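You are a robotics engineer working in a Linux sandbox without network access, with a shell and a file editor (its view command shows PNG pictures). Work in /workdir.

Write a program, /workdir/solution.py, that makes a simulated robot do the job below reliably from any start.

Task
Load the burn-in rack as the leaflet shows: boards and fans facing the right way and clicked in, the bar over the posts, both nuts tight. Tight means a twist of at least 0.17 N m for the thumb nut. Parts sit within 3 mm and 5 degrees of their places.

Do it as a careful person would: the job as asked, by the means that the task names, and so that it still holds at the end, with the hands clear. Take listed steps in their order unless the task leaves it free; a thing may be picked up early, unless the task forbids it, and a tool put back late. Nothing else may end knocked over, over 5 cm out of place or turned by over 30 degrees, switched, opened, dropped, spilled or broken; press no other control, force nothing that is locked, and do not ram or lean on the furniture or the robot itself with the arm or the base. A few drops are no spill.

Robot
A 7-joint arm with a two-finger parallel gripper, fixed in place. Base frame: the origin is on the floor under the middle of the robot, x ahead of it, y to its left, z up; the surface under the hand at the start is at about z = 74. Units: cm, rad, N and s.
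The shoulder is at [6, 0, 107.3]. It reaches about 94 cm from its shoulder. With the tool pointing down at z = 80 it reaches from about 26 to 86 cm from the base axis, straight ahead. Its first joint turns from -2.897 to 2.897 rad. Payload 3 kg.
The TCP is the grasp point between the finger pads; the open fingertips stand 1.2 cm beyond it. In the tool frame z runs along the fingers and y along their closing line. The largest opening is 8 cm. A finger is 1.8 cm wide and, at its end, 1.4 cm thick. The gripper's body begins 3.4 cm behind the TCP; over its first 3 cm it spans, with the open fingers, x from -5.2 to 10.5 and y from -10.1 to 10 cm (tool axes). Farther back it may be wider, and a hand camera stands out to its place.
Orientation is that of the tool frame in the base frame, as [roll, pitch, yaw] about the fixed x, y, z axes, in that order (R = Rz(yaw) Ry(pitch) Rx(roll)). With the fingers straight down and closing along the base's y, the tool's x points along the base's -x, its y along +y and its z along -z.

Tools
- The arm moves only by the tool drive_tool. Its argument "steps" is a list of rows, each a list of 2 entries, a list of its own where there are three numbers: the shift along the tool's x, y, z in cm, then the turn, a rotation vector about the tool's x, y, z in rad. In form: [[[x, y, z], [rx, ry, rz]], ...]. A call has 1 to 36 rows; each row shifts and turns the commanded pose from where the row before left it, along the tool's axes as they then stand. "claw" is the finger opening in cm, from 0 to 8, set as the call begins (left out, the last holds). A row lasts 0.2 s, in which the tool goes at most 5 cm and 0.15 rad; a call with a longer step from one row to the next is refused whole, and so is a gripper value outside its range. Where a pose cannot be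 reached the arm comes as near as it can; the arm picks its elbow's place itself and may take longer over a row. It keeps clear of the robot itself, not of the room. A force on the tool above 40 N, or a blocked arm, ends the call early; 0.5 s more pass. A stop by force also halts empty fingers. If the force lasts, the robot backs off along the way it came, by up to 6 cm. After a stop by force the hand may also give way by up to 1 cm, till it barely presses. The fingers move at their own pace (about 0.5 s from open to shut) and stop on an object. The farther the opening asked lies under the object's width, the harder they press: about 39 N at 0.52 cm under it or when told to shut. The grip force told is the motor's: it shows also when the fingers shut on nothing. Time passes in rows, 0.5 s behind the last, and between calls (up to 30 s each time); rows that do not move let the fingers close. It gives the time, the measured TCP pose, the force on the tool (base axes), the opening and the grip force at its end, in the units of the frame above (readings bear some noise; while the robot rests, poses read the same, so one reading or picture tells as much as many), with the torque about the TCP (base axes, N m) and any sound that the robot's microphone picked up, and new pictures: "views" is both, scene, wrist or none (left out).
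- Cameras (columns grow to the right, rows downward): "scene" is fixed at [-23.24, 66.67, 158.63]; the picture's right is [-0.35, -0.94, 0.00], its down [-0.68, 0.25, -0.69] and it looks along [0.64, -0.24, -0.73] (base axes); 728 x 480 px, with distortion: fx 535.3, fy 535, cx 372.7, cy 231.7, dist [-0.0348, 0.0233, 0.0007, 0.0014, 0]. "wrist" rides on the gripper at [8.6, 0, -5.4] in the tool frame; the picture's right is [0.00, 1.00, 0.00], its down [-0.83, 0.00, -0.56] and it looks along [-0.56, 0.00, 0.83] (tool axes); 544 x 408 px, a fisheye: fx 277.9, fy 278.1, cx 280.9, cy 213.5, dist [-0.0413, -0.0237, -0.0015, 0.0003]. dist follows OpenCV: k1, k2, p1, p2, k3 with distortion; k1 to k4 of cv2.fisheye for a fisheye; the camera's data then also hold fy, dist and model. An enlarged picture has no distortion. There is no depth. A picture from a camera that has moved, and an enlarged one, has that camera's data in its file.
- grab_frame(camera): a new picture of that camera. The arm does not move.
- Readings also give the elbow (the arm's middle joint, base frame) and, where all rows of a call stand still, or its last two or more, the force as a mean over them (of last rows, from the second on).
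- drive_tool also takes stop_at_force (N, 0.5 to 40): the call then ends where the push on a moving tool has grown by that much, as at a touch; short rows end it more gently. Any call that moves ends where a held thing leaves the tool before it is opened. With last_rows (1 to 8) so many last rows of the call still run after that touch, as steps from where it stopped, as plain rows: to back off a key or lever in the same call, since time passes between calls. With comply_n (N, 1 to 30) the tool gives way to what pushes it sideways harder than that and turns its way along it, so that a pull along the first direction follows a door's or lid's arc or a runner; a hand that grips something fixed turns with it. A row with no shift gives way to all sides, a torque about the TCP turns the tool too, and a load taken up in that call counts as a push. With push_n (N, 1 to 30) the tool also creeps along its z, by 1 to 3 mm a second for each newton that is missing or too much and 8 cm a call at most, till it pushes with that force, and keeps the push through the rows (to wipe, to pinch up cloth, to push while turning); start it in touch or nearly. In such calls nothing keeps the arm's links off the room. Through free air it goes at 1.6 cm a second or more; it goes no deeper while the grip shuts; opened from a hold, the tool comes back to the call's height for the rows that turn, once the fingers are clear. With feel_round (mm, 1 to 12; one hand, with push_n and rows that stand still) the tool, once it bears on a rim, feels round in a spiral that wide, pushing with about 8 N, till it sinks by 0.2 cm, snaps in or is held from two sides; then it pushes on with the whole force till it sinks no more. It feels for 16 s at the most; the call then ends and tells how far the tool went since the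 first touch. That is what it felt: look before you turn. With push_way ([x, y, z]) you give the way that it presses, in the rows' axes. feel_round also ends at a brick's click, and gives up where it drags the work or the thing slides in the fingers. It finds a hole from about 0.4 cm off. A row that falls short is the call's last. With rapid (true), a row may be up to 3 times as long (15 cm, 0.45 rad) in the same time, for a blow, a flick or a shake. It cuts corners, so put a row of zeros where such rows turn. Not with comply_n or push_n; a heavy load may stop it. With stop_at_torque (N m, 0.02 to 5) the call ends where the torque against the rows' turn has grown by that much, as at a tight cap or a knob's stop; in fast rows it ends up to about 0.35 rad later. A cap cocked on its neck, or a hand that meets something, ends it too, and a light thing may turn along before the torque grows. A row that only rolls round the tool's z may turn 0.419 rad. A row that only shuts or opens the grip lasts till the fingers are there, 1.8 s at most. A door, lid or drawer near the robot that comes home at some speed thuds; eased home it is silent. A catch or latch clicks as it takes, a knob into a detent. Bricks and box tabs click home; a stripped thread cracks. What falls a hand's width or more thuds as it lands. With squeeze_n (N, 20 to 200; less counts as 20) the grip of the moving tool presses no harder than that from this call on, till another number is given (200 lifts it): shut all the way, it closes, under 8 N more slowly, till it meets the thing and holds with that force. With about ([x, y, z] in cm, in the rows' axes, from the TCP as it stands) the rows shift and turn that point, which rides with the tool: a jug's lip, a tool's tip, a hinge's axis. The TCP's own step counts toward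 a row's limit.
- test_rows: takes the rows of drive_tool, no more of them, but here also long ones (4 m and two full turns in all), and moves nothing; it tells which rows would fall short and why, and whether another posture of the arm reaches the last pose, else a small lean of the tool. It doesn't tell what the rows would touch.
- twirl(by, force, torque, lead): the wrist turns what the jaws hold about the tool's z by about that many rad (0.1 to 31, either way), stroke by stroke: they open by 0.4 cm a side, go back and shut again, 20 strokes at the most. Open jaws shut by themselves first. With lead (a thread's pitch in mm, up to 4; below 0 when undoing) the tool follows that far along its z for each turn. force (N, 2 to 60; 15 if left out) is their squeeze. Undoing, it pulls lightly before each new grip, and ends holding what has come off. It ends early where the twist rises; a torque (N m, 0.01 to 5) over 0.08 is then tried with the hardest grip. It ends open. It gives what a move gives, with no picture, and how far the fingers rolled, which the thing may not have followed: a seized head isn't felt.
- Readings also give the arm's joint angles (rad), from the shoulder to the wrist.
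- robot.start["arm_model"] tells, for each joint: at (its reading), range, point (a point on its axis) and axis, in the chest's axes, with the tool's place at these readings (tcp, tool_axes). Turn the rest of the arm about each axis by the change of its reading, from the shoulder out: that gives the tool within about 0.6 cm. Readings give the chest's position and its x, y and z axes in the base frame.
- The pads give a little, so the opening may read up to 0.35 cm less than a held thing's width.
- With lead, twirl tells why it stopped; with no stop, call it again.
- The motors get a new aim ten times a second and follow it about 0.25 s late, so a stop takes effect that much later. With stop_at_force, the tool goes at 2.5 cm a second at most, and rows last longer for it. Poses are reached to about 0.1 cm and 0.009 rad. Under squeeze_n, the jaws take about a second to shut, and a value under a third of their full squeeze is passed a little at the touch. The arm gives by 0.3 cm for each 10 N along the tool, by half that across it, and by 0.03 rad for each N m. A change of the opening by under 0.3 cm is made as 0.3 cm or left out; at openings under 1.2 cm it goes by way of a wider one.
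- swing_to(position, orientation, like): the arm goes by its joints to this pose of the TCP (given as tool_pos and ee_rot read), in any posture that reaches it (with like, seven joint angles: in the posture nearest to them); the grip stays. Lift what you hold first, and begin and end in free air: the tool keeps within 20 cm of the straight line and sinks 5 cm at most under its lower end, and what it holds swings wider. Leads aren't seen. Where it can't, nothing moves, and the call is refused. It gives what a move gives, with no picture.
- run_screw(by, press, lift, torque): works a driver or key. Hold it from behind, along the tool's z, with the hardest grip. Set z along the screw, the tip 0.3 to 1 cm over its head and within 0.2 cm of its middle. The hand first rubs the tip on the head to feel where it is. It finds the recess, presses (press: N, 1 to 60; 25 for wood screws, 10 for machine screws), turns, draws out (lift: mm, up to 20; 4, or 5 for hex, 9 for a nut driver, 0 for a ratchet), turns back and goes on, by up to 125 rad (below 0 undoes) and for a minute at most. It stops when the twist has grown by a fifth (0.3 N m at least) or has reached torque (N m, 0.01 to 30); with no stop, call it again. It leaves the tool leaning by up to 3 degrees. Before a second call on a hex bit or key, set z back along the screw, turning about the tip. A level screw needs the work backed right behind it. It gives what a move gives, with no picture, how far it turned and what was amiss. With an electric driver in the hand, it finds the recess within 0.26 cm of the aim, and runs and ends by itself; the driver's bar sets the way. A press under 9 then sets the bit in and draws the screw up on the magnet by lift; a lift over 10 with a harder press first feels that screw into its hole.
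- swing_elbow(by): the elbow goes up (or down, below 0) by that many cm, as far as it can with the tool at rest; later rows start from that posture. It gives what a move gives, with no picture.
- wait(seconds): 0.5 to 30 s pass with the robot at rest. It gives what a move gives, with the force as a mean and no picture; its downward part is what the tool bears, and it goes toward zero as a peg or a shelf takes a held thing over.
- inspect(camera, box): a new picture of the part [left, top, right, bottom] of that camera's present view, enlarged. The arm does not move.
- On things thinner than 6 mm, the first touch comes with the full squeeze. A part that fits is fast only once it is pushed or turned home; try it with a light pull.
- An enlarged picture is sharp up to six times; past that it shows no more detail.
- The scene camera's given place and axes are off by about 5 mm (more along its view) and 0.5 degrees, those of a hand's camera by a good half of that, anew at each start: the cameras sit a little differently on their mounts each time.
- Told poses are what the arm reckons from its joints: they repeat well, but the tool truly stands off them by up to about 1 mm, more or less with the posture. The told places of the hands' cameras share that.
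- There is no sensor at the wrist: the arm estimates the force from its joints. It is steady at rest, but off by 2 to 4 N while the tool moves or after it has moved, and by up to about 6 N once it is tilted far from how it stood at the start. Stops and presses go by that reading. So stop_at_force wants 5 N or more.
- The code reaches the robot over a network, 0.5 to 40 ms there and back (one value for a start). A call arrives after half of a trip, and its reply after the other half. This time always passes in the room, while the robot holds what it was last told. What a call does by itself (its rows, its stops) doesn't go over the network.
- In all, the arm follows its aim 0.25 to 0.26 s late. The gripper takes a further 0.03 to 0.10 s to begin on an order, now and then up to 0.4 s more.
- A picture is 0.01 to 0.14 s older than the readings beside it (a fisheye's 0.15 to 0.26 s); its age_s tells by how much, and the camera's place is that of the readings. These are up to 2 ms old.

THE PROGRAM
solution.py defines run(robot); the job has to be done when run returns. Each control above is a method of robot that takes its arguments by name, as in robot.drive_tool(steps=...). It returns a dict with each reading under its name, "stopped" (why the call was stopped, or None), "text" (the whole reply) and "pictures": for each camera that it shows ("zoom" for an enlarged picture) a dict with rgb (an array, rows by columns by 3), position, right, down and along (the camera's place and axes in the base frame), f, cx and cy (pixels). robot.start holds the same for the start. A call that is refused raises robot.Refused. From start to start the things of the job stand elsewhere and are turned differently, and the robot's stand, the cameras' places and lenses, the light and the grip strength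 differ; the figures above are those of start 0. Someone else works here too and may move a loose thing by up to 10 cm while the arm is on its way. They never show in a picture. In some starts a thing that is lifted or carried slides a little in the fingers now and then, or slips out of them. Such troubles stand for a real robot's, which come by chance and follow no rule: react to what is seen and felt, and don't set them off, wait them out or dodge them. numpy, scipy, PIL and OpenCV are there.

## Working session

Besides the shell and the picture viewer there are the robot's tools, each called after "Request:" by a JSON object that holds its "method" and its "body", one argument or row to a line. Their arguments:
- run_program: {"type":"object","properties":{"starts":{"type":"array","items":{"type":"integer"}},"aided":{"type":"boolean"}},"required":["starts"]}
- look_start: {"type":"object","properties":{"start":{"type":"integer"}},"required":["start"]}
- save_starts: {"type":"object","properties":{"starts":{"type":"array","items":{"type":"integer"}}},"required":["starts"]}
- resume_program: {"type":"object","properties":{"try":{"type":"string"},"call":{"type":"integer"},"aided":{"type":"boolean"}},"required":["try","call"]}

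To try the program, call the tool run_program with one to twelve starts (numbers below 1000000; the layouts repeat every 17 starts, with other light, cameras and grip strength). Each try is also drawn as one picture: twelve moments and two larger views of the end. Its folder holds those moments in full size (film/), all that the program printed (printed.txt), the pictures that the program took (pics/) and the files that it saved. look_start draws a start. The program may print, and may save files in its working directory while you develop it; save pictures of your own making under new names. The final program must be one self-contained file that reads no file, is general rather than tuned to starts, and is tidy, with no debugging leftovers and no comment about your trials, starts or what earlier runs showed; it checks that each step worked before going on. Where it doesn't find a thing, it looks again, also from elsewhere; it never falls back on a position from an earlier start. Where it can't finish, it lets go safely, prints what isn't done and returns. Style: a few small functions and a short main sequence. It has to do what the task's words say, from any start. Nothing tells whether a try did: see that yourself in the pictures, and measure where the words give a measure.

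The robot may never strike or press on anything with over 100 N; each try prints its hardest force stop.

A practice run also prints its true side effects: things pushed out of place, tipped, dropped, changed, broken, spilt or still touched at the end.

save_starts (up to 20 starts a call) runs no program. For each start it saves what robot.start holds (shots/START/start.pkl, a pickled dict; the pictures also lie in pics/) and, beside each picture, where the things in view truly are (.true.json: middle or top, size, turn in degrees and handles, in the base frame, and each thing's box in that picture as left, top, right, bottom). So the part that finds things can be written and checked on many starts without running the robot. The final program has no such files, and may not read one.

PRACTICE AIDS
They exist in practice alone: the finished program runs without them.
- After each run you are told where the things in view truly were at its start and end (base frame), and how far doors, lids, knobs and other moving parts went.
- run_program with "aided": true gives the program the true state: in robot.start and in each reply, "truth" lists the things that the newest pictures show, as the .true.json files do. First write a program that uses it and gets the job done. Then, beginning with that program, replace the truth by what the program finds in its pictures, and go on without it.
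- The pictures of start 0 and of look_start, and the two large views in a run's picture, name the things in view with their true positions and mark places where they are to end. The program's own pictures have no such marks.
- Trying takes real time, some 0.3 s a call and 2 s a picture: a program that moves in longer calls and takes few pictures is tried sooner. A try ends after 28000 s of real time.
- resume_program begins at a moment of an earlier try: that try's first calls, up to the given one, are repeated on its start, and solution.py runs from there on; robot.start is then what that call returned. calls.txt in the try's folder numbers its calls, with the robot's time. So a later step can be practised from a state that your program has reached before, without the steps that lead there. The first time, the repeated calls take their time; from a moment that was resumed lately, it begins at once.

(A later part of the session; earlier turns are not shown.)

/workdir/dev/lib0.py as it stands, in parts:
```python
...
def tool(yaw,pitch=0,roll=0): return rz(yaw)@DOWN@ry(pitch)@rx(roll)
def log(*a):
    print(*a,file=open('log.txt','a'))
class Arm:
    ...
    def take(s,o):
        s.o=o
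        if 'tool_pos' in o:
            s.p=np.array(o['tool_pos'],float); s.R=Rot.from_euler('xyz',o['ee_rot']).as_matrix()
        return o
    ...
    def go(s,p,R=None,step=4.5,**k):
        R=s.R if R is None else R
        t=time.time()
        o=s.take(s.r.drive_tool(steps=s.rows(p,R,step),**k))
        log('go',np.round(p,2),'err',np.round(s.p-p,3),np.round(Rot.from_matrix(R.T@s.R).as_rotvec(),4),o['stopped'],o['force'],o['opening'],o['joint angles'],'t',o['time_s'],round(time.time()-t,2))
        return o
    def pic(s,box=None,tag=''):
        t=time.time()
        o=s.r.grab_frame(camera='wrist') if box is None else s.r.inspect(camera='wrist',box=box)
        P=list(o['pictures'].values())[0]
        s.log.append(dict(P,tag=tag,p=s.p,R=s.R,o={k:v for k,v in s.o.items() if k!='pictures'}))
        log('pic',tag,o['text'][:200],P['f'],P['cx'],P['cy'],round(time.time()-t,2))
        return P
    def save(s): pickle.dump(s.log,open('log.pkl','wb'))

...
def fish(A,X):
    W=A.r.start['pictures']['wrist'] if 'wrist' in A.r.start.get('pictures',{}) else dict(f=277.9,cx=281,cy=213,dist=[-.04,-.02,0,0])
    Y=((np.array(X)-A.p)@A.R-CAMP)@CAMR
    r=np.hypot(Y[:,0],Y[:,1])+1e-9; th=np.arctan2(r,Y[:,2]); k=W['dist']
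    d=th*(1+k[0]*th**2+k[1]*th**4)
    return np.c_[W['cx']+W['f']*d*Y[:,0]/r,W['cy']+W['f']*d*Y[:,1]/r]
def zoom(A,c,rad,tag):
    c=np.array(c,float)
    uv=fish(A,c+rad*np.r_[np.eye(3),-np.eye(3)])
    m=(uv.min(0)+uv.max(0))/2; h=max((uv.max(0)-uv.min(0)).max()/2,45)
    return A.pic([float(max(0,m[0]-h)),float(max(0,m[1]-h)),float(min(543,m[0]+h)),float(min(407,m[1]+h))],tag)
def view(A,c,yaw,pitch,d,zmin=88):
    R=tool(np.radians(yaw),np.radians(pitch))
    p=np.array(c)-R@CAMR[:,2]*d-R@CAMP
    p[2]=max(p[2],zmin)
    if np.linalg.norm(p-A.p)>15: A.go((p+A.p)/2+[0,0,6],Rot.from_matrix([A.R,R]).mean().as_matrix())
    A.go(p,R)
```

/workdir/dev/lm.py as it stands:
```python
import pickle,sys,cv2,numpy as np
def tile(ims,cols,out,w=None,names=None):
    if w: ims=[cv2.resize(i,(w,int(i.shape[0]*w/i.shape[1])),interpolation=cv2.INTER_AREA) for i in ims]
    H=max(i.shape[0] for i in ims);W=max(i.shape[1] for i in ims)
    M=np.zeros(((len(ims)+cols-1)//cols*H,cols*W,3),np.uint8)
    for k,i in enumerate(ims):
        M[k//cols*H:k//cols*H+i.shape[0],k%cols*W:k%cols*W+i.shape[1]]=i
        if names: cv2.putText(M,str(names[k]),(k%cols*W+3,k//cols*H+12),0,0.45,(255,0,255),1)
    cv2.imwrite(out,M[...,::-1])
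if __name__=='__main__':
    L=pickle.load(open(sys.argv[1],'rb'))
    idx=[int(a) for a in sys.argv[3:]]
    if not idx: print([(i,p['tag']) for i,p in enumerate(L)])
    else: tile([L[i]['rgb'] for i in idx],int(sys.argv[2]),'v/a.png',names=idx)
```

View /workdir/v/a.png

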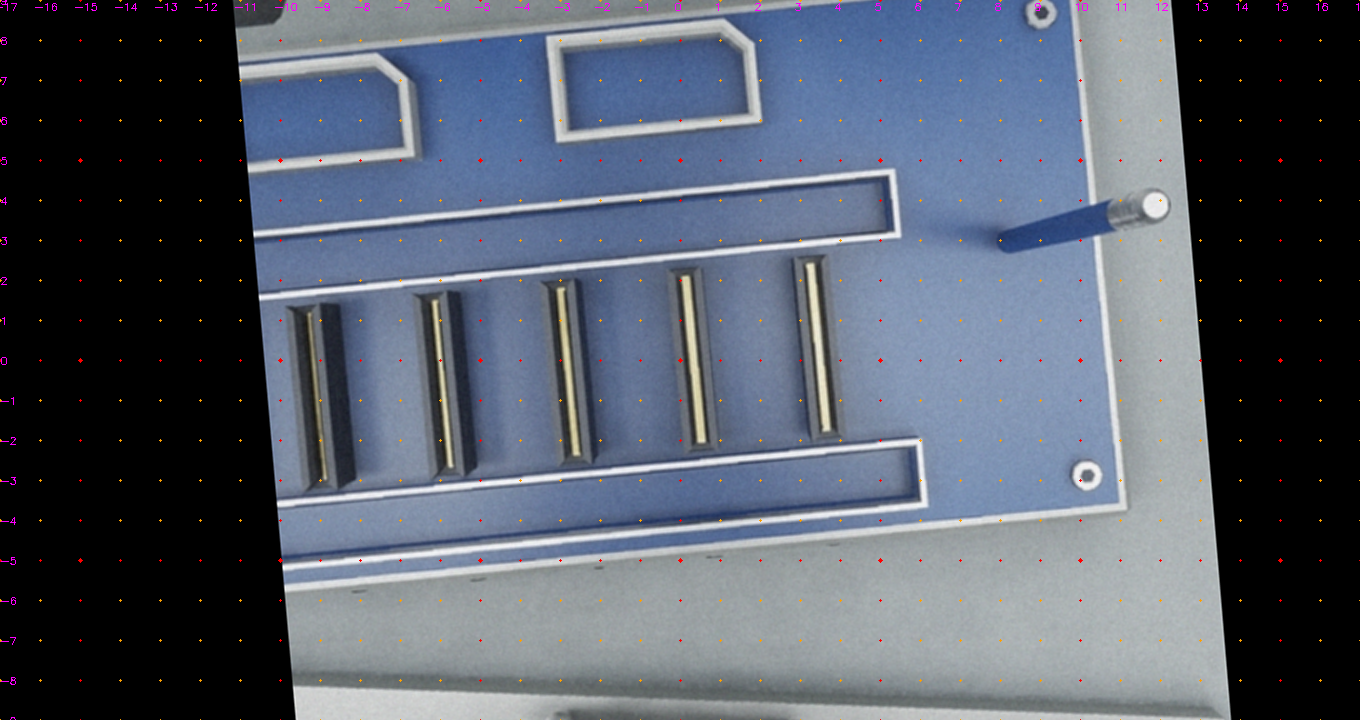

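```bash
cd /workdir && mkdir -p src && cat > src/a_geom.py <<'E'
import cv2
import numpy as np
from scipy.optimize import least_squares
from scipy.spatial import ConvexHull
from scipy.spatial.transform import Rotation


# ------------------------------------------------------------------ poses (4 x 4 matrices, cm)

def pose(p=(0, 0, 0), turn=(0, 0, 0)):
    T = np.eye(4)
    T[:3, :3] = Rotation.from_rotvec(turn).as_matrix()
    T[:3, 3] = p
    return T


def shift(x=0.0, y=0.0, z=0.0):
    return pose((x, y, z))


def rot(axis, degrees):
    return pose(turn=np.radians(degrees) * np.eye(3)["xyz".index(axis)])


def inv(T):
    out = np.eye(4)
    out[:3, :3] = T[:3, :3].T
    out[:3, 3] = -T[:3, :3].T @ T[:3, 3]
    return out


def apply(T, points):
    return np.asarray(points, float) @ T[:3, :3].T + T[:3, 3]


def rotvec(T):
    return Rotation.from_matrix(T[:3, :3]).as_rotvec()


def norm(v):
    return np.linalg.norm(v, axis=-1)


def heading(v):
    return np.degrees(np.arctan2(v[1], v[0]))


def tilt(T):
    return np.degrees(np.arccos(np.clip(T[2, 2], -1, 1)))


# ------------------------------------------------------------------ shapes made of convex solids

def prism(outline, z0, z1):
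    return np.array([(x, y, z) for z in (z0, z1) for x, y in outline], float)


def box(x0, x1, y0, y1, z0, z1):
    return prism([(x0, y0), (x1, y0), (x1, y1), (x0, y1)], z0, z1)


def rod(x, y, radius, z0, z1, sides=20):
    a = np.arange(sides) * 2 * np.pi / sides
    return prism(np.c_[x + radius * np.cos(a), y + radius * np.sin(a)], z0, z1)


def tone(rgb):
    """Colours as two hue ratios and a brightness, so that light and shade count little."""
    r, g, b = np.moveaxis(np.log(np.asarray(rgb, np.float32) + 16), -1, 0)
    return np.stack([1.5 * (r - g), 1.5 * (g - b), (r + g + b) / 3], -1)


class Shape:
    """A union of convex solids, each given as (corner points, colour)."""

    def __init__(self, solids, spacing=0.3):
        self.solids = solids
        self.corners = np.vstack([points for points, _ in solids])
        self.middle = (self.corners.min(0) + self.corners.max(0)) / 2
        self.radius = norm(self.corners - self.middle).max()
        planes, colours, edges, self.first, base = [], [], [], [], 0
        for points, colour in solids:
            hull = ConvexHull(points)
            faces = hull.equations[np.unique(hull.equations.round(4) + 0.0, axis=0, return_index=True)[1]]
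            self.first.append(len(planes))
            planes += list(faces)
            colours += [colour] * len(faces)
            for i, corners in enumerate(hull.simplices):
                for k, j in enumerate(hull.neighbors[i]):
                    if j > i and hull.equations[i, :3] @ hull.equations[j, :3] < 0.9999:
                        edges.append((*(np.delete(corners, k) + base), *hull.equations[i, :3], *hull.equations[j, :3]))
            base += len(points)
        self.planes, self.tones = np.float32(planes), tone(colours)
        edges = np.array(edges)
        ends = edges[:, :2].astype(int)
        counts = np.ceil(norm(self.corners[ends[:, 1]] - self.corners[ends[:, 0]]) / spacing).astype(int)
        self.ends = np.repeat(ends, counts, 0)
        self.share = np.concatenate([(np.arange(n) + 0.5) / n for n in counts])[:, None]
        a, b = self.corners[self.ends[:, 0]], self.corners[self.ends[:, 1]]
        self.points, self.tangents = a + self.share * (b - a), (b - a) / norm(b - a)[:, None]
        self.sides = np.repeat(edges[:, 2:], counts, 0).reshape(-1, 2, 3)

    def cast(self, origin, rays):
        """For each ray: how far it runs to the shape (inf if it misses), and the face it meets."""
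        slope = np.float32(rays) @ self.planes[:, :3].T
        with np.errstate(divide="ignore", invalid="ignore"):
            t = np.float32(-(self.planes[:, :3] @ origin + self.planes[:, 3])) / slope
        entering = np.where(slope < 0, t, -np.inf)
        enter = np.maximum.reduceat(entering, self.first, 1)
        leave = np.minimum.reduceat(np.where(slope >= 0, t, np.inf), self.first, 1)
        depth = np.where((enter < leave) & (enter > 0), enter, np.inf).min(1)
        return depth, (entering == depth[:, None]).argmax(1)

    def distance(self, points):
        """A lower bound of each point's distance to the shape; below 0 inside it."""
        heights = np.float32(points) @ self.planes[:, :3].T + self.planes[:, 3]
        return np.maximum.reduceat(heights, self.first, 1).min(1)


class Thing:
    def __init__(self, kind, shape, T):
        self.kind, self.shape, self.T = kind, shape, T

    @property
    def middle(self):
        return apply(self.T, self.shape.middle)

    @property
    def corners(self):
        return apply(self.T, self.shape.corners)

    def at(self, T):
        return Thing(self.kind, self.shape, T)
E
cat > src/c_vision.py <<'E'


# ------------------------------------------------------------------ fitting shapes to pictures

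BENCH_TONE = tone((165, 168, 168))


class View:
    """An undistorted picture and the pose of its camera."""

    def __init__(self, picture, correction=np.eye(4)):
        self.rgb, self.f = picture["rgb"], picture["f"]
        self.centre = np.array([picture["cx"], picture["cy"]], float)
        self.size = np.array(self.rgb.shape[1::-1])
        self.told = np.eye(4)
        self.told[:3, :3] = Rotation.from_matrix(np.c_[picture["right"], picture["down"], picture["along"]]).as_matrix()
        self.told[:3, 3] = picture["position"]
        self.T = self.told @ correction
        self.tones = tone(cv2.GaussianBlur(np.float32(self.rgb), (0, 0), 0.8))
        self.fingers = []

    def project(self, points):
        local = apply(inv(self.T), points)
        return self.centre + self.f * local[..., :2] / np.maximum(local[..., 2:], 0.5)

    def rays(self, pixels):
        flat = (np.asarray(pixels, float) - self.centre) / self.f
        rays = np.concatenate([flat, np.ones_like(flat[..., :1])], -1) @ self.T[:3, :3].T
        return rays / norm(rays)[..., None]

    def on_level(self, pixels, z):
        rays = self.rays(pixels)
        return self.T[:3, 3] + rays * ((z - self.T[2, 3]) / np.minimum(rays[..., 2:], -1e-3))

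    def shows(self, pixels, margin=3):
        return ((pixels > margin) & (pixels < self.size - 1 - margin)).all(-1)

    def sample(self, pixels):
        pixels = np.float32(pixels)
        return cv2.remap(self.tones, pixels[..., 0], pixels[..., 1], cv2.INTER_LINEAR, borderMode=cv2.BORDER_REPLICATE)

    def trace(self, pixels, things):
        """What each pixel would show: the thing's index (-1: none), its depth, face normal and tone."""
        rays, eye = self.rays(pixels), self.T[:3, 3]
        index, depth = np.full(len(rays), -1), np.full(len(rays), np.inf)
        normals, tones = np.zeros((len(rays), 3)), np.tile(BENCH_TONE, (len(rays), 1))
        for i, thing in enumerate(things):
            near = np.flatnonzero(norm(np.cross(rays, thing.middle - eye)) < thing.shape.radius)
            if len(near):
                R = thing.T[:3, :3]
                found, face = thing.shape.cast(apply(inv(thing.T), eye), rays[near] @ R)
                nearer = found < depth[near]
                near, face = near[nearer], face[nearer]
                index[near], depth[near] = i, found[nearer]
                normals[near], tones[near] = thing.shape.planes[face, :3] @ R.T, thing.shape.tones[face]
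        return index, depth, normals, tones


class Outline:
    """The edges of a thing that a view should show, and how strongly it shows edges across them."""

    def __init__(self, view, thing, others, reach, most=700):
        shape, eye = thing.shape, view.T[:3, 3]
        facing = np.einsum("nij,nj->ni", shape.sides, apply(inv(thing.T), eye) - shape.points) > 0
        sharp = np.einsum("ni,ni->n", shape.sides[:, 0], shape.sides[:, 1]) < 0.85
        points = apply(thing.T, shape.points)
        pixels = view.project(points)
        along = view.project(points + 0.1 * shape.tangents @ thing.T[:3, :3].T) - pixels
        distance = norm(points - eye)
        keep = np.where(sharp, facing.any(1), facing[:, 0] != facing[:, 1]) & view.shows(pixels)
        keep = np.flatnonzero(keep & (norm(along) > 0.015 * view.f / distance) & ((points - eye) @ view.T[:3, 2] > 1))
        keep = keep[::len(keep) // (3 * most) + 1]
        along = along[keep] / norm(along[keep])[:, None]
        across, things = along[:, ::-1] * (1, -1), [thing] + list(others) + view.fingers
        a, b = (view.trace(pixels[keep] + side * across, things) for side in (-0.8, 0.8))
        contrast = b[3] - a[3]
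        with np.errstate(invalid="ignore"):
            step = ~(abs(a[1] - b[1]) < 0.5)
        visible = (np.minimum(a[1], b[1]) > distance[keep] - 0.3) & ((a[0] == 0) | (b[0] == 0))
        visible &= step | (norm(contrast) > 0.05) | (norm(a[2] - b[2]) > 0.55)
        visible &= np.maximum(a[0], b[0]) <= len(others)
        pick = np.flatnonzero(visible)
        pick = pick[np.linspace(0, len(pick) - 1, min(most, len(pick))).astype(int)]
        self.view, self.index = view, keep[pick]
        self.pixels, self.across, contrast = pixels[self.index], across[pick], contrast[pick]
        self.signed = norm(contrast) > 0.45
        self.weight = np.where(self.signed, 1.0, 0.5)
        self.scale = view.f / norm(thing.middle - eye)
        self.half = int(np.ceil(reach * self.scale)) + 3
        self.response = np.zeros((len(pick), 2 * self.half + 1))
        if len(pick):
            offsets = np.arange(-self.half - 1, self.half + 2)[None, :, None]
            line = self.pixels[:, None] + offsets * self.across[:, None]
            profile = sum(view.sample(line + k * along[pick, None]) for k in (-2.4, -1.2, 0, 1.2, 2.4)) / 5
            slope = profile[:, 2:] - profile[:, :-2]
            expected = np.einsum("nkc,nc->nk", slope, contrast / (norm(contrast)[:, None] + 1e-6))
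            self.response = np.where(self.signed[:, None], np.maximum(expected, 0), norm(slope))

    def jacobian(self, thing, frame):
        """Pixels across each edge for a unit shift along, or turn about, each axis of the frame."""
        points, axes = apply(thing.T, thing.shape.points[self.index]), frame[:3, :3].T
        moves = [np.broadcast_to(axis, points.shape) for axis in axes]
        moves += [np.cross(axis, points - frame[:3, 3]) for axis in axes]
        here = self.view.project(points)
        return np.stack([((self.view.project(points + 1e-4 * m) - here) * self.across).sum(1) for m in moves], 1) / 1e-4

    def peaks(self, width):
        """Each edge's offset to the best match near it, in pixels, and how clear that match is (0 to 1)."""
        r, rows = self.response, np.arange(len(self.response))
        offsets = np.arange(1 - self.half, self.half)
        clear = r[:, 1:-1] / (r[:, 1:-1] + 0.08)
        top = (r[:, 1:-1] >= r[:, :-2]) & (r[:, 1:-1] > r[:, 2:]) & (r[:, 1:-1] > 0.025)
        merit = top * clear * np.exp(-0.5 * (offsets / width) ** 2)
        k = merit.argmax(1)
        before, at, after = r[rows, k], r[rows, k + 1], r[rows, k + 2]
        fine = 0.5 * (before - after) / np.minimum(before - 2 * at + after, -1e-6)
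        return offsets[k] + fine.clip(-0.5, 0.5), np.where(merit[rows, k] > 1e-3, clear[rows, k], 0)


def moved(T, frame, step):
    return frame @ pose(step[:3], step[3:]) @ inv(frame) @ T


def search_step(outlines, jacobians, spread, rng):
    """The move within about two spreads that lays most edges on edges of the pictures."""
    J, weight = np.vstack(jacobians), np.concatenate([o.weight for o in outlines])
    half = max(o.half for o in outlines)
    clear = np.vstack([np.pad(o.response / (o.response + 0.12), ((0, 0), (half - o.half + 1,) * 2)) for o in outlines])
    rows = np.unique(np.linspace(0, len(J) - 1, 260).astype(int))
    J, weight, clear = np.float32(J[rows]), weight[rows], np.float32(clear[rows])
    best = np.zeros((1, 6))
    for width in (1, 0.4, 0.16, 0.06):
        blur = max(0.7, 0.25 * width * np.median(norm(J * spread)))
        soft = cv2.GaussianBlur(cv2.dilate(clear, np.ones((1, int(blur) * 2 + 1))), (0, 1), blur)
        steps = np.vstack([best, best[rng.integers(len(best), size=1200)] + rng.normal(size=(1200, 6)) * spread * width])
        columns = np.rint(np.float32(steps) @ J.T + half + 1).astype(int).clip(0, 2 * half + 2)
        merit = soft[np.arange(len(J)), columns] @ weight / weight.sum() - 0.002 * ((steps / spread) ** 2).sum(1)
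        best = steps[np.argsort(-merit)[:12]]
    return best[0]


def fit(thing, views, others, spread, axes=None, pivot=None, search=True):
    """Move the thing onto its edges in the views; returns the share of its edges that then match.

    spread: how far it may be off along (cm) and about (degrees) the axes, which pass through the pivot.
    """
    spread = np.r_[spread[:3], np.radians(spread[3:])]
    frame = np.eye(4) if axes is None else axes.copy()
    frame[:3, 3] = thing.middle if pivot is None else pivot
    reach = 2 * (spread[:3].max() + 0.7 * thing.shape.radius * spread[3:].max())
    rng, total, share = np.random.default_rng(0), np.zeros(6), 0.0
    for stage in ([1.0, 0.3] if search else []) + [-3.0, -2.0, -1.5]:
        outlines = [Outline(v, thing, others, reach * stage if stage > 0 else 0.2) for v in views]
        outlines = [o for o in outlines if len(o.index) > 3]
        if sum(len(o.index) for o in outlines) < 15:
            return 0.0
        jacobians = [o.jacobian(thing, frame) for o in outlines]
        if stage > 0:
            step = search_step(outlines, jacobians, spread * stage, rng)
        else:
            offset, clear = np.hstack([o.peaks(-stage) for o in outlines])
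            J, weight = np.vstack(jacobians), np.concatenate([o.weight for o in outlines])
            step = np.zeros(6)
            for _ in range(5):
                w = 0.5 * weight * clear / (1 + ((offset - J @ step) / (-0.4 * stage)) ** 2) ** 2
                step = np.linalg.solve(J.T @ (w[:, None] * J) + np.diag(spread ** -2.0),
                                       J.T @ (w * offset) - total / spread ** 2)
            share = weight @ ((abs(offset - J @ step) < 1.3) & (clear > 0.3)) / weight.sum()
        thing.T, total = moved(thing.T, frame, step), total + step
    return share
E
cat > dev/pm.py <<'E'
"""dev: parametric measuring"""
import pickle,sys,time
sys.path.insert(0,'/workdir/dev')
exec(open('/workdir/src/a_geom.py').read()); exec(open('/workdir/src/c_vision.py').read())
from lm import tile
np.set_printoptions(precision=3,suppress=True,linewidth=170)
def overlay(v,things,others=(),z=1):
    im=cv2.resize(v.rgb,None,fx=z,fy=z,interpolation=cv2.INTER_CUBIC)
    for t in things:
        o=Outline(v,t,[x for x in list(things)+list(others) if x is not t],0.2,most=3000)
        if not len(o.index): continue
        off,cl=o.peaks(1.5)
        for p,a,c in zip(o.pixels,off,cl):
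            cv2.circle(im,tuple(np.rint((p+.5)*z-.5).astype(int).tolist()),1,(0,255,0) if abs(a)<1.3 and c>.3 else (255,0,255),-1)
    return im
def pfit(build,par,free,T,views,widths=(6,4,3,2,1.5,1.5),vs=(0.05,0.001),ts=(1,1,1,.1,.1,.1),others=(),tied=None):
    """fit parameters, pose and small per-view corrections"""
    par=dict(par); tot=[np.zeros(6) for v in views]; T=T.copy(); tt=np.zeros(6); ts=np.array(ts,float)
    for wd in widths:
        th=Thing('x',Shape(build(par)),T); sh=th.shape
        dP=[]
        for k in free:
            c=np.vstack([p for p,_ in build({**par,k:par[k]+1e-3})])
            a,b=c[sh.ends[:,0]],c[sh.ends[:,1]]; dP.append(a+sh.share*(b-a))
        n=len(free)+6+6*len(views); H=np.zeros((n,n)); rows=[]
        for i,v in enumerate(views):
            o=Outline(v,th,others,0.5,most=1500)
            if len(o.index)<5: continue
            off,cl=o.peaks(wd); J=np.zeros((len(off),n))
            for j,d in enumerate(dP): J[:,j]=((v.project(apply(T,d[o.index]))-o.pixels)*o.across).sum(1)/1e-3
            J[:,len(free):len(free)+6]=o.jacobian(th,T)
            J[:,len(free)+6+6*i:len(free)+12+6*i]=-o.jacobian(th,v.T)
            rows.append((J,off,cl*o.weight))
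        J=np.vstack([r[0] for r in rows]); off=np.concatenate([r[1] for r in rows]); w0=np.concatenate([r[2] for r in rows])
        sig=np.r_[[.3]*len(free),ts,np.tile([vs[0]]*3+[vs[1]]*3,len(views))]; pri=np.r_[np.zeros(len(free)),tt,np.concatenate(tot)]
        s=np.zeros(n)
        for _ in range(6):
            w=.2*w0/(1+((off-J@s)/(.5*wd))**2)**2
            H=J.T@(w[:,None]*J)+np.diag(sig**-2.); s=np.linalg.solve(H,J.T@(w*off)-pri/sig**2)
        for j,k in enumerate(free): par[k]+=s[j]
        q=s[len(free):len(free)+6]; T=T@pose(q[:3],q[3:]); tt+=q
        for i,v in enumerate(views):
            q=s[len(free)+6+6*i:len(free)+12+6*i]; v.T=v.T@pose(q[:3],q[3:]); tot[i]+=q
    sd=np.sqrt(np.diag(np.linalg.inv(H)))
    print('inliers',((abs(off-J@s)<1.3)&(w0>.1)).mean().round(2),' '.join(f'{k}={par[k]:.3f}({sd[j]*1000:.0f})' for j,k in enumerate(free)))
    print('pose',T[:3,3],np.degrees(rotvec(T)),'view shifts',np.abs(tot).max(0))
    return par,T,Thing('x',Shape(build(par)),T)
E
cat > dev/m_rack.py <<'E'
exec(open('/workdir/dev/pm.py').read())
BLUE,WHITE,GREY,BLACK,STEEL=(55,100,170),(215,215,215),(185,187,185),(45,45,48),(120,135,160)
def rack(p):
    g=type('o',(),p); z=g.z
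    S=[(box(-g.px-g.m,g.px+g.m,g.y0-g.m,g.y1+g.m,0,g.zb),GREY),(box(-g.px,g.px,g.y0,g.y1,g.zb,z),BLUE)]
    for s in (-1,1):
        y=s*g.gy; a,b,t=g.gl,g.gw,g.gt
        for B in ((-a,a,y-b,y-b+t),(-a,a,y+b-t,y+b),(-a,-a+t,y-b,y+b),(a-t,a,y-b,y+b)):
            S+=[(box(*B,z,g.gz-.02),BLUE),(box(*B,g.gz-.02,g.gz),WHITE)]
        S+=[(rod(s*g.qx,g.qy,g.qr,z,g.qz),STEEL)]
        x=s*g.fx; a,b,c,t=g.fl,g.fw,g.fc,g.ft
        O=np.array([(-a,-b),(a,-b),(a,b-c),(a-c,b),(-a,b)])+(x,g.fy); a-=t;b-=t;c-=.586*t
        I=np.array([(-a,-b),(a,-b),(a,b-c),(a-c,b),(-a,b)])+(x,g.fy)
        for i in range(5): S+=[(prism([O[i-1],O[i],I[i],I[i-1]],z,g.fz),WHITE)]
    for i in range(6):
        x=(i-2.5)*g.sp+g.sx
        S+=[(box(x-g.sw,x+g.sw,-g.sl,g.sl,z,g.sz),BLACK)]
    return S
P=dict(z=1.2,zb=1.0,px=14.8,m=.2,y0=-4.5,y1=8.4,gy=3.3,gl=9.75,gw=.83,gt=.15,gz=1.8,qx=12.5,qy=1.9,qr=.3,qz=10.5,fx=4.3,fy=6.6,fl=2.55,fw=1.3,fc=.7,ft=.3,fz=1.9,sp=3.0,sx=0.,sw=.4,sl=2.2,sz=2.1)
if __name__=='__main__':
    L=pickle.load(open('runs/004_start2/log.pkl','rb'))
    V=[View(p) for p in L if p['tag']=='z'][:4]
    th=Thing('rack',Shape(rack(P)),shift(40.6,40.3,74)@rot('z',-46))
    t=time.time(); print(fit(th,V[:1],[],[.6,.6,.01,.01,.01,2]),th.T[:3,3],np.degrees(rotvec(th.T)),time.time()-t)
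    L=pickle.load(open('runs/005_start2/log.pkl','rb'))
    V+=[View(p) for p in L if p['tag']=='rack']
    P,T,th=pfit(rack,P,list(P),th.T,V,widths=(5,5,4,4,3,3,2,2),vs=(.15,.003),ts=(1,1,.001,.001,.001,.1))
    V+=[View(p) for p in L if p['tag']=='rackz']
    P,T,th=pfit(rack,P,list(P),th.T,V,widths=(8,6,5,4,3,3,2,2,1.5),vs=(.15,.003),ts=(1,1,.001,.001,.001,.1))
    pickle.dump((P,T),open('dev/rack.pkl','wb'))
    tile([overlay(V[i],[th]) for i in (0,1,6,11,15,18)],3,'v/a.png')
E
python3 dev/m_rack.py
```

```text
0.6477093206951027 [40.464 40.441 74.001] [  0.      0.    -45.266] 0.13858389854431152
inliers 0.9 z=1.262(70) zb=1.253(72) px=14.770(43) m=0.002(9) y0=-4.649(15) y1=8.477(26) gy=3.302(10) gl=9.914(29) gw=0.884(4) gt=0.226(4) gz=2.026(67) qx=12.647(46) qy=2.162(21) qr=0.236(14) qz=10.364(79) fx=4.264(16) fy=6.888(22) fl=2.537(14) fw=1.306(10) fc=0.665(28) ft=0.274(13) fz=1.981(74) sp=3.042(10) sx=0.012(10) sw=0.334(8) sl=2.206(13) sz=2.397(73)
pose [40.555 40.536 74.001] [  0.005  -0.012 -45.311] view shifts [0.153 0.087 0.131 0.002 0.002 0.008]
inliers 0.86 z=1.269(64) zb=1.261(66) px=14.808(38) m=0.002(5) y0=-4.659(13) y1=8.496(22) gy=3.308(9) gl=9.912(26) gw=0.854(2) gt=0.160(2) gz=1.991(63) qx=12.800(37) qy=2.168(17) qr=0.225(7) qz=10.179(62) fx=4.266(12) fy=6.893(18) fl=2.527(8) fw=1.297(5) fc=0.651(13) ft=0.254(5) fz=1.973(64) sp=3.052(8) sx=0.079(5) sw=0.320(2) sl=2.217(7) sz=2.586(62)
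pose [40.517 40.555 74.001] [ -0.019  -0.007 -45.225] view shifts [0.103 0.157 0.479 0.003 0.001 0.003]
```

View /workdir/v/a.png

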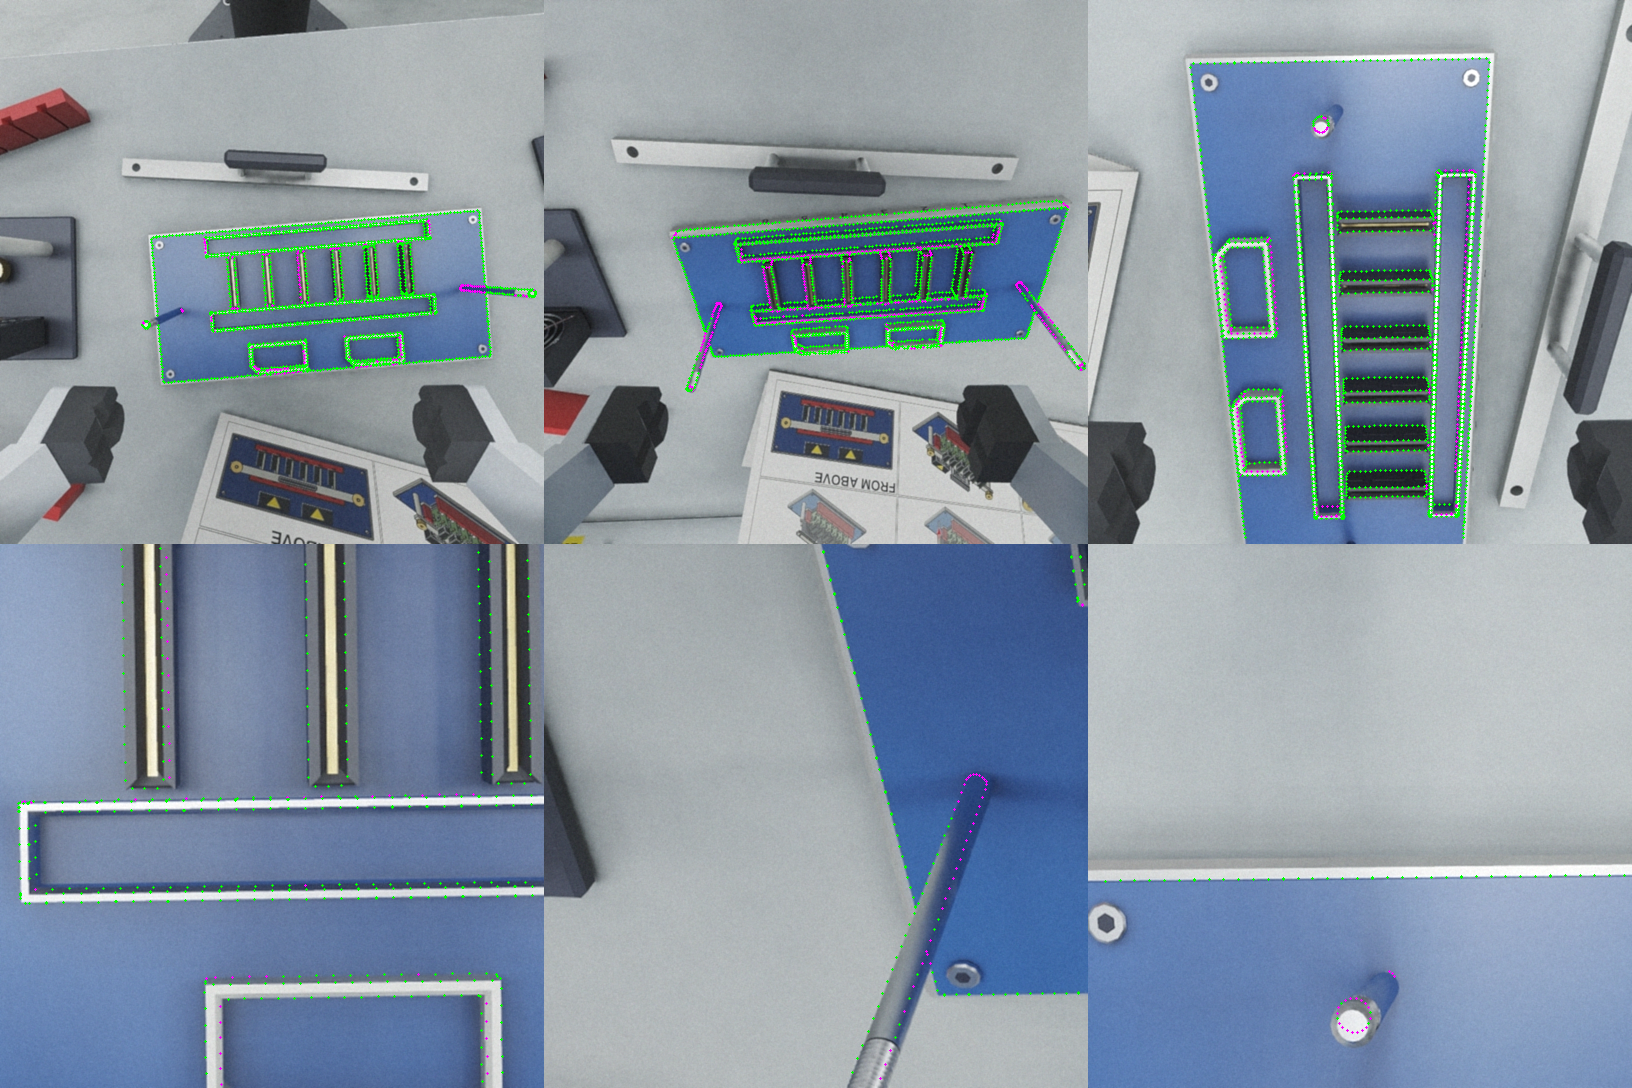

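```bash
cd /workdir && python3 - <<'E'
s=open('dev/lib0.py').read()
s=s.replace("steps=s.rows(p,R,step),","steps=s.rows(p,R,step)+([] if 'stop_at_force' in k else [[[0,0,0],[0,0,0]]]*2),")
s=s.replace("uv=fish(A,c+rad*np.r_[np.eye(3),-np.eye(3)])","B=(A.R@CAMR).T[:2]; uv=fish(A,c+rad*np.r_[B,-B])")
s+='''
def szoom(A,c,rad,tag):
    S=A.r.start['pictures']['scene']
    Y=(np.array(c)-S['position'])@np.array([S['right'],S['down'],S['along']]).T
    u,v=S['cx']+S['f']*Y[0]/Y[2],S['cy']+S['f']*Y[1]/Y[2]; h=max(40,S['f']*rad/Y[2])
    o=A.r.inspect(camera='scene',box=[float(max(0,u-h)),float(max(0,v-h)),float(min(727,u+h)),float(min(479,v+h))])
    A.log.append(dict(o['pictures']['zoom'],tag=tag,p=A.p,R=A.R,o={k:v for k,v in A.o.items() if k!='pictures'}))
'''
open('dev/lib0.py','w').write(s)
E
cat > dev/e3.py <<'E'
def run(robot):
    A=Arm(robot)
    a=np.radians(-45.25); ex=np.array([np.cos(a),np.sin(a),0]); ey=np.array([-np.sin(a),np.cos(a),0]); ez=np.array([0,0,1.])
    O=np.array([40.5,40.5,74]); W=lambda x,y,z:O+x*ex+y*ey+z*ez
    for yaw,pitch,d in [(45,34,26),(45,0,26),(135,10,26),(90,15,24),(0,15,24),(-45,10,26),(45,-12,24)]:
        view(A,W(0,2,2),yaw,pitch,d,92)
        zoom(A,W(0,2,2),16,'rack')
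        for q,r in [((-6,0,2),5),((6,0,2),5),((4.3,6,2),4),((-4.3,6,2),4),((12.7,2.2,8),3.5),((-12.7,2.2,8),3.5)]: zoom(A,W(*q),r,'rackz')
    for yaw,pitch in [(45,0),(-45,0),(45,34)]:
        view(A,W(6,3,2),yaw,pitch,13,87)
        for q in [(6.3,7.8,2),(9.6,3.3,2),(7.6,-2,2.4)]: zoom(A,W(*q),1.6,'det')
    S=np.array([25,50,112.])
    for yaw,pitch,claw in [(-30,0,8),(60,0,8),(150,0,0),(-30,40,3),(-30,-30,3)]:
        A.go(S,tool(np.radians(yaw),np.radians(pitch)),claw=claw); A.take(robot.wait(seconds=1))
        szoom(A,S+[0,0,8],17,'hand'); szoom(A,S+[0,0,2],5,'fing'); A.pic([160,180,400,407],'fw')
    A.save()
E
cat dev/lib0.py dev/e3.py > solution.py
```

```text
(no output)
```

Request:
{"method": "run_program", "body": {
  "starts": [2]
}}

```text
start 2: the program ran to its end; ended at 55 s after 94 calls; force stops 0; side effects: none; picture: runs/006_start2/film.png
truly, at the start (base frame, cm): card guide middle [73.4, 28.2, 76.1], turned 116.0 degrees; spacer sleeve middle [54.7, 20.3, 78.2], turned -49.0 degrees; card guide middle [51.2, 10.3, 76.1], turned 150.0 degrees; spacer sleeve middle [64.5, 9.0, 78.2], turned -49.0 degrees; hold-down bar middle [36.1, 31.7, 76.8], turned -53.0 degrees; burn-in board middle [15.7, 51.3, 79.4], turned -123.0 degrees; burn-in board middle [17.6, 54.0, 79.4], turned -123.0 degrees; burn-in board middle [19.4, 56.8, 79.4], turned -123.0 degrees; burn-in board middle [21.2, 59.5, 79.4], turned -123.0 degrees; burn-in board middle [23.0, 62.3, 79.4], turned -123.0 degrees; burn-in board middle [24.8, 65.1, 79.4], turned -123.0 degrees; cooling fan middle [62.0, 23.0, 78.2], turned -49.0 degrees; thumb nut middle [58.7, 18.4, 75.5], turned 150.0 degrees; cooling fan middle [68.3, 15.8, 78.2], turned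 -49.0 degrees; thumb nut middle [60.4, 13.3, 75.5], turned 7.0 degrees; fittings holder middle [62.2, 16.9, 75.1], turned -49.0 degrees
truly, at the end (base frame, cm): card guide middle [73.4, 28.2, 76.1], turned 116.0 degrees; spacer sleeve middle [54.7, 20.3, 78.2], turned -49.0 degrees; card guide middle [51.2, 10.3, 76.1], turned 150.0 degrees; spacer sleeve middle [64.5, 9.0, 78.2], turned -49.0 degrees; hold-down bar middle [36.1, 31.7, 76.8], turned -53.0 degrees; burn-in board middle [15.7, 51.3, 79.4], turned -123.0 degrees; burn-in board middle [17.6, 54.0, 79.4], turned -123.0 degrees; burn-in board middle [19.4, 56.8, 79.4], turned -123.0 degrees; burn-in board middle [21.2, 59.5, 79.4], turned -123.0 degrees; burn-in board middle [23.0, 62.3, 79.4], turned -123.0 degrees; burn-in board middle [24.8, 65.1, 79.4], turned -123.0 degrees; cooling fan middle [62.0, 23.0, 78.2], turned -49.0 degrees; thumb nut middle [58.7, 18.4, 75.5], turned 150.0 degrees; cooling fan middle [68.3, 15.8, 78.2], turned -49.0 degrees; thumb nut middle [60.4, 13.3, 75.5], turned 7.0 degrees; board holder middle [20.5, 58.6, 74.7], turned -33.0 degrees
```

```bash
cd /workdir && d=$(ls -d runs/*|tail -1); echo $d; python3 dev/lm.py $d/log.pkl 3 49 50 51 55 56 57; cp v/a.png v/b.png; python3 - <<E
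import pickle,sys
sys.path.insert(0,'dev')
from lm import tile
L=pickle.load(open('$d/log.pkl','rb'))
idx=[58,61,64,59,62,66]
tile([L[i]['rgb'][:, 100:640] if L[i]['rgb'].shape[1]>600 else L[i]['rgb'] for i in idx],3,'v/a.png',names=idx)
E
```

```text
runs/006_start2
```

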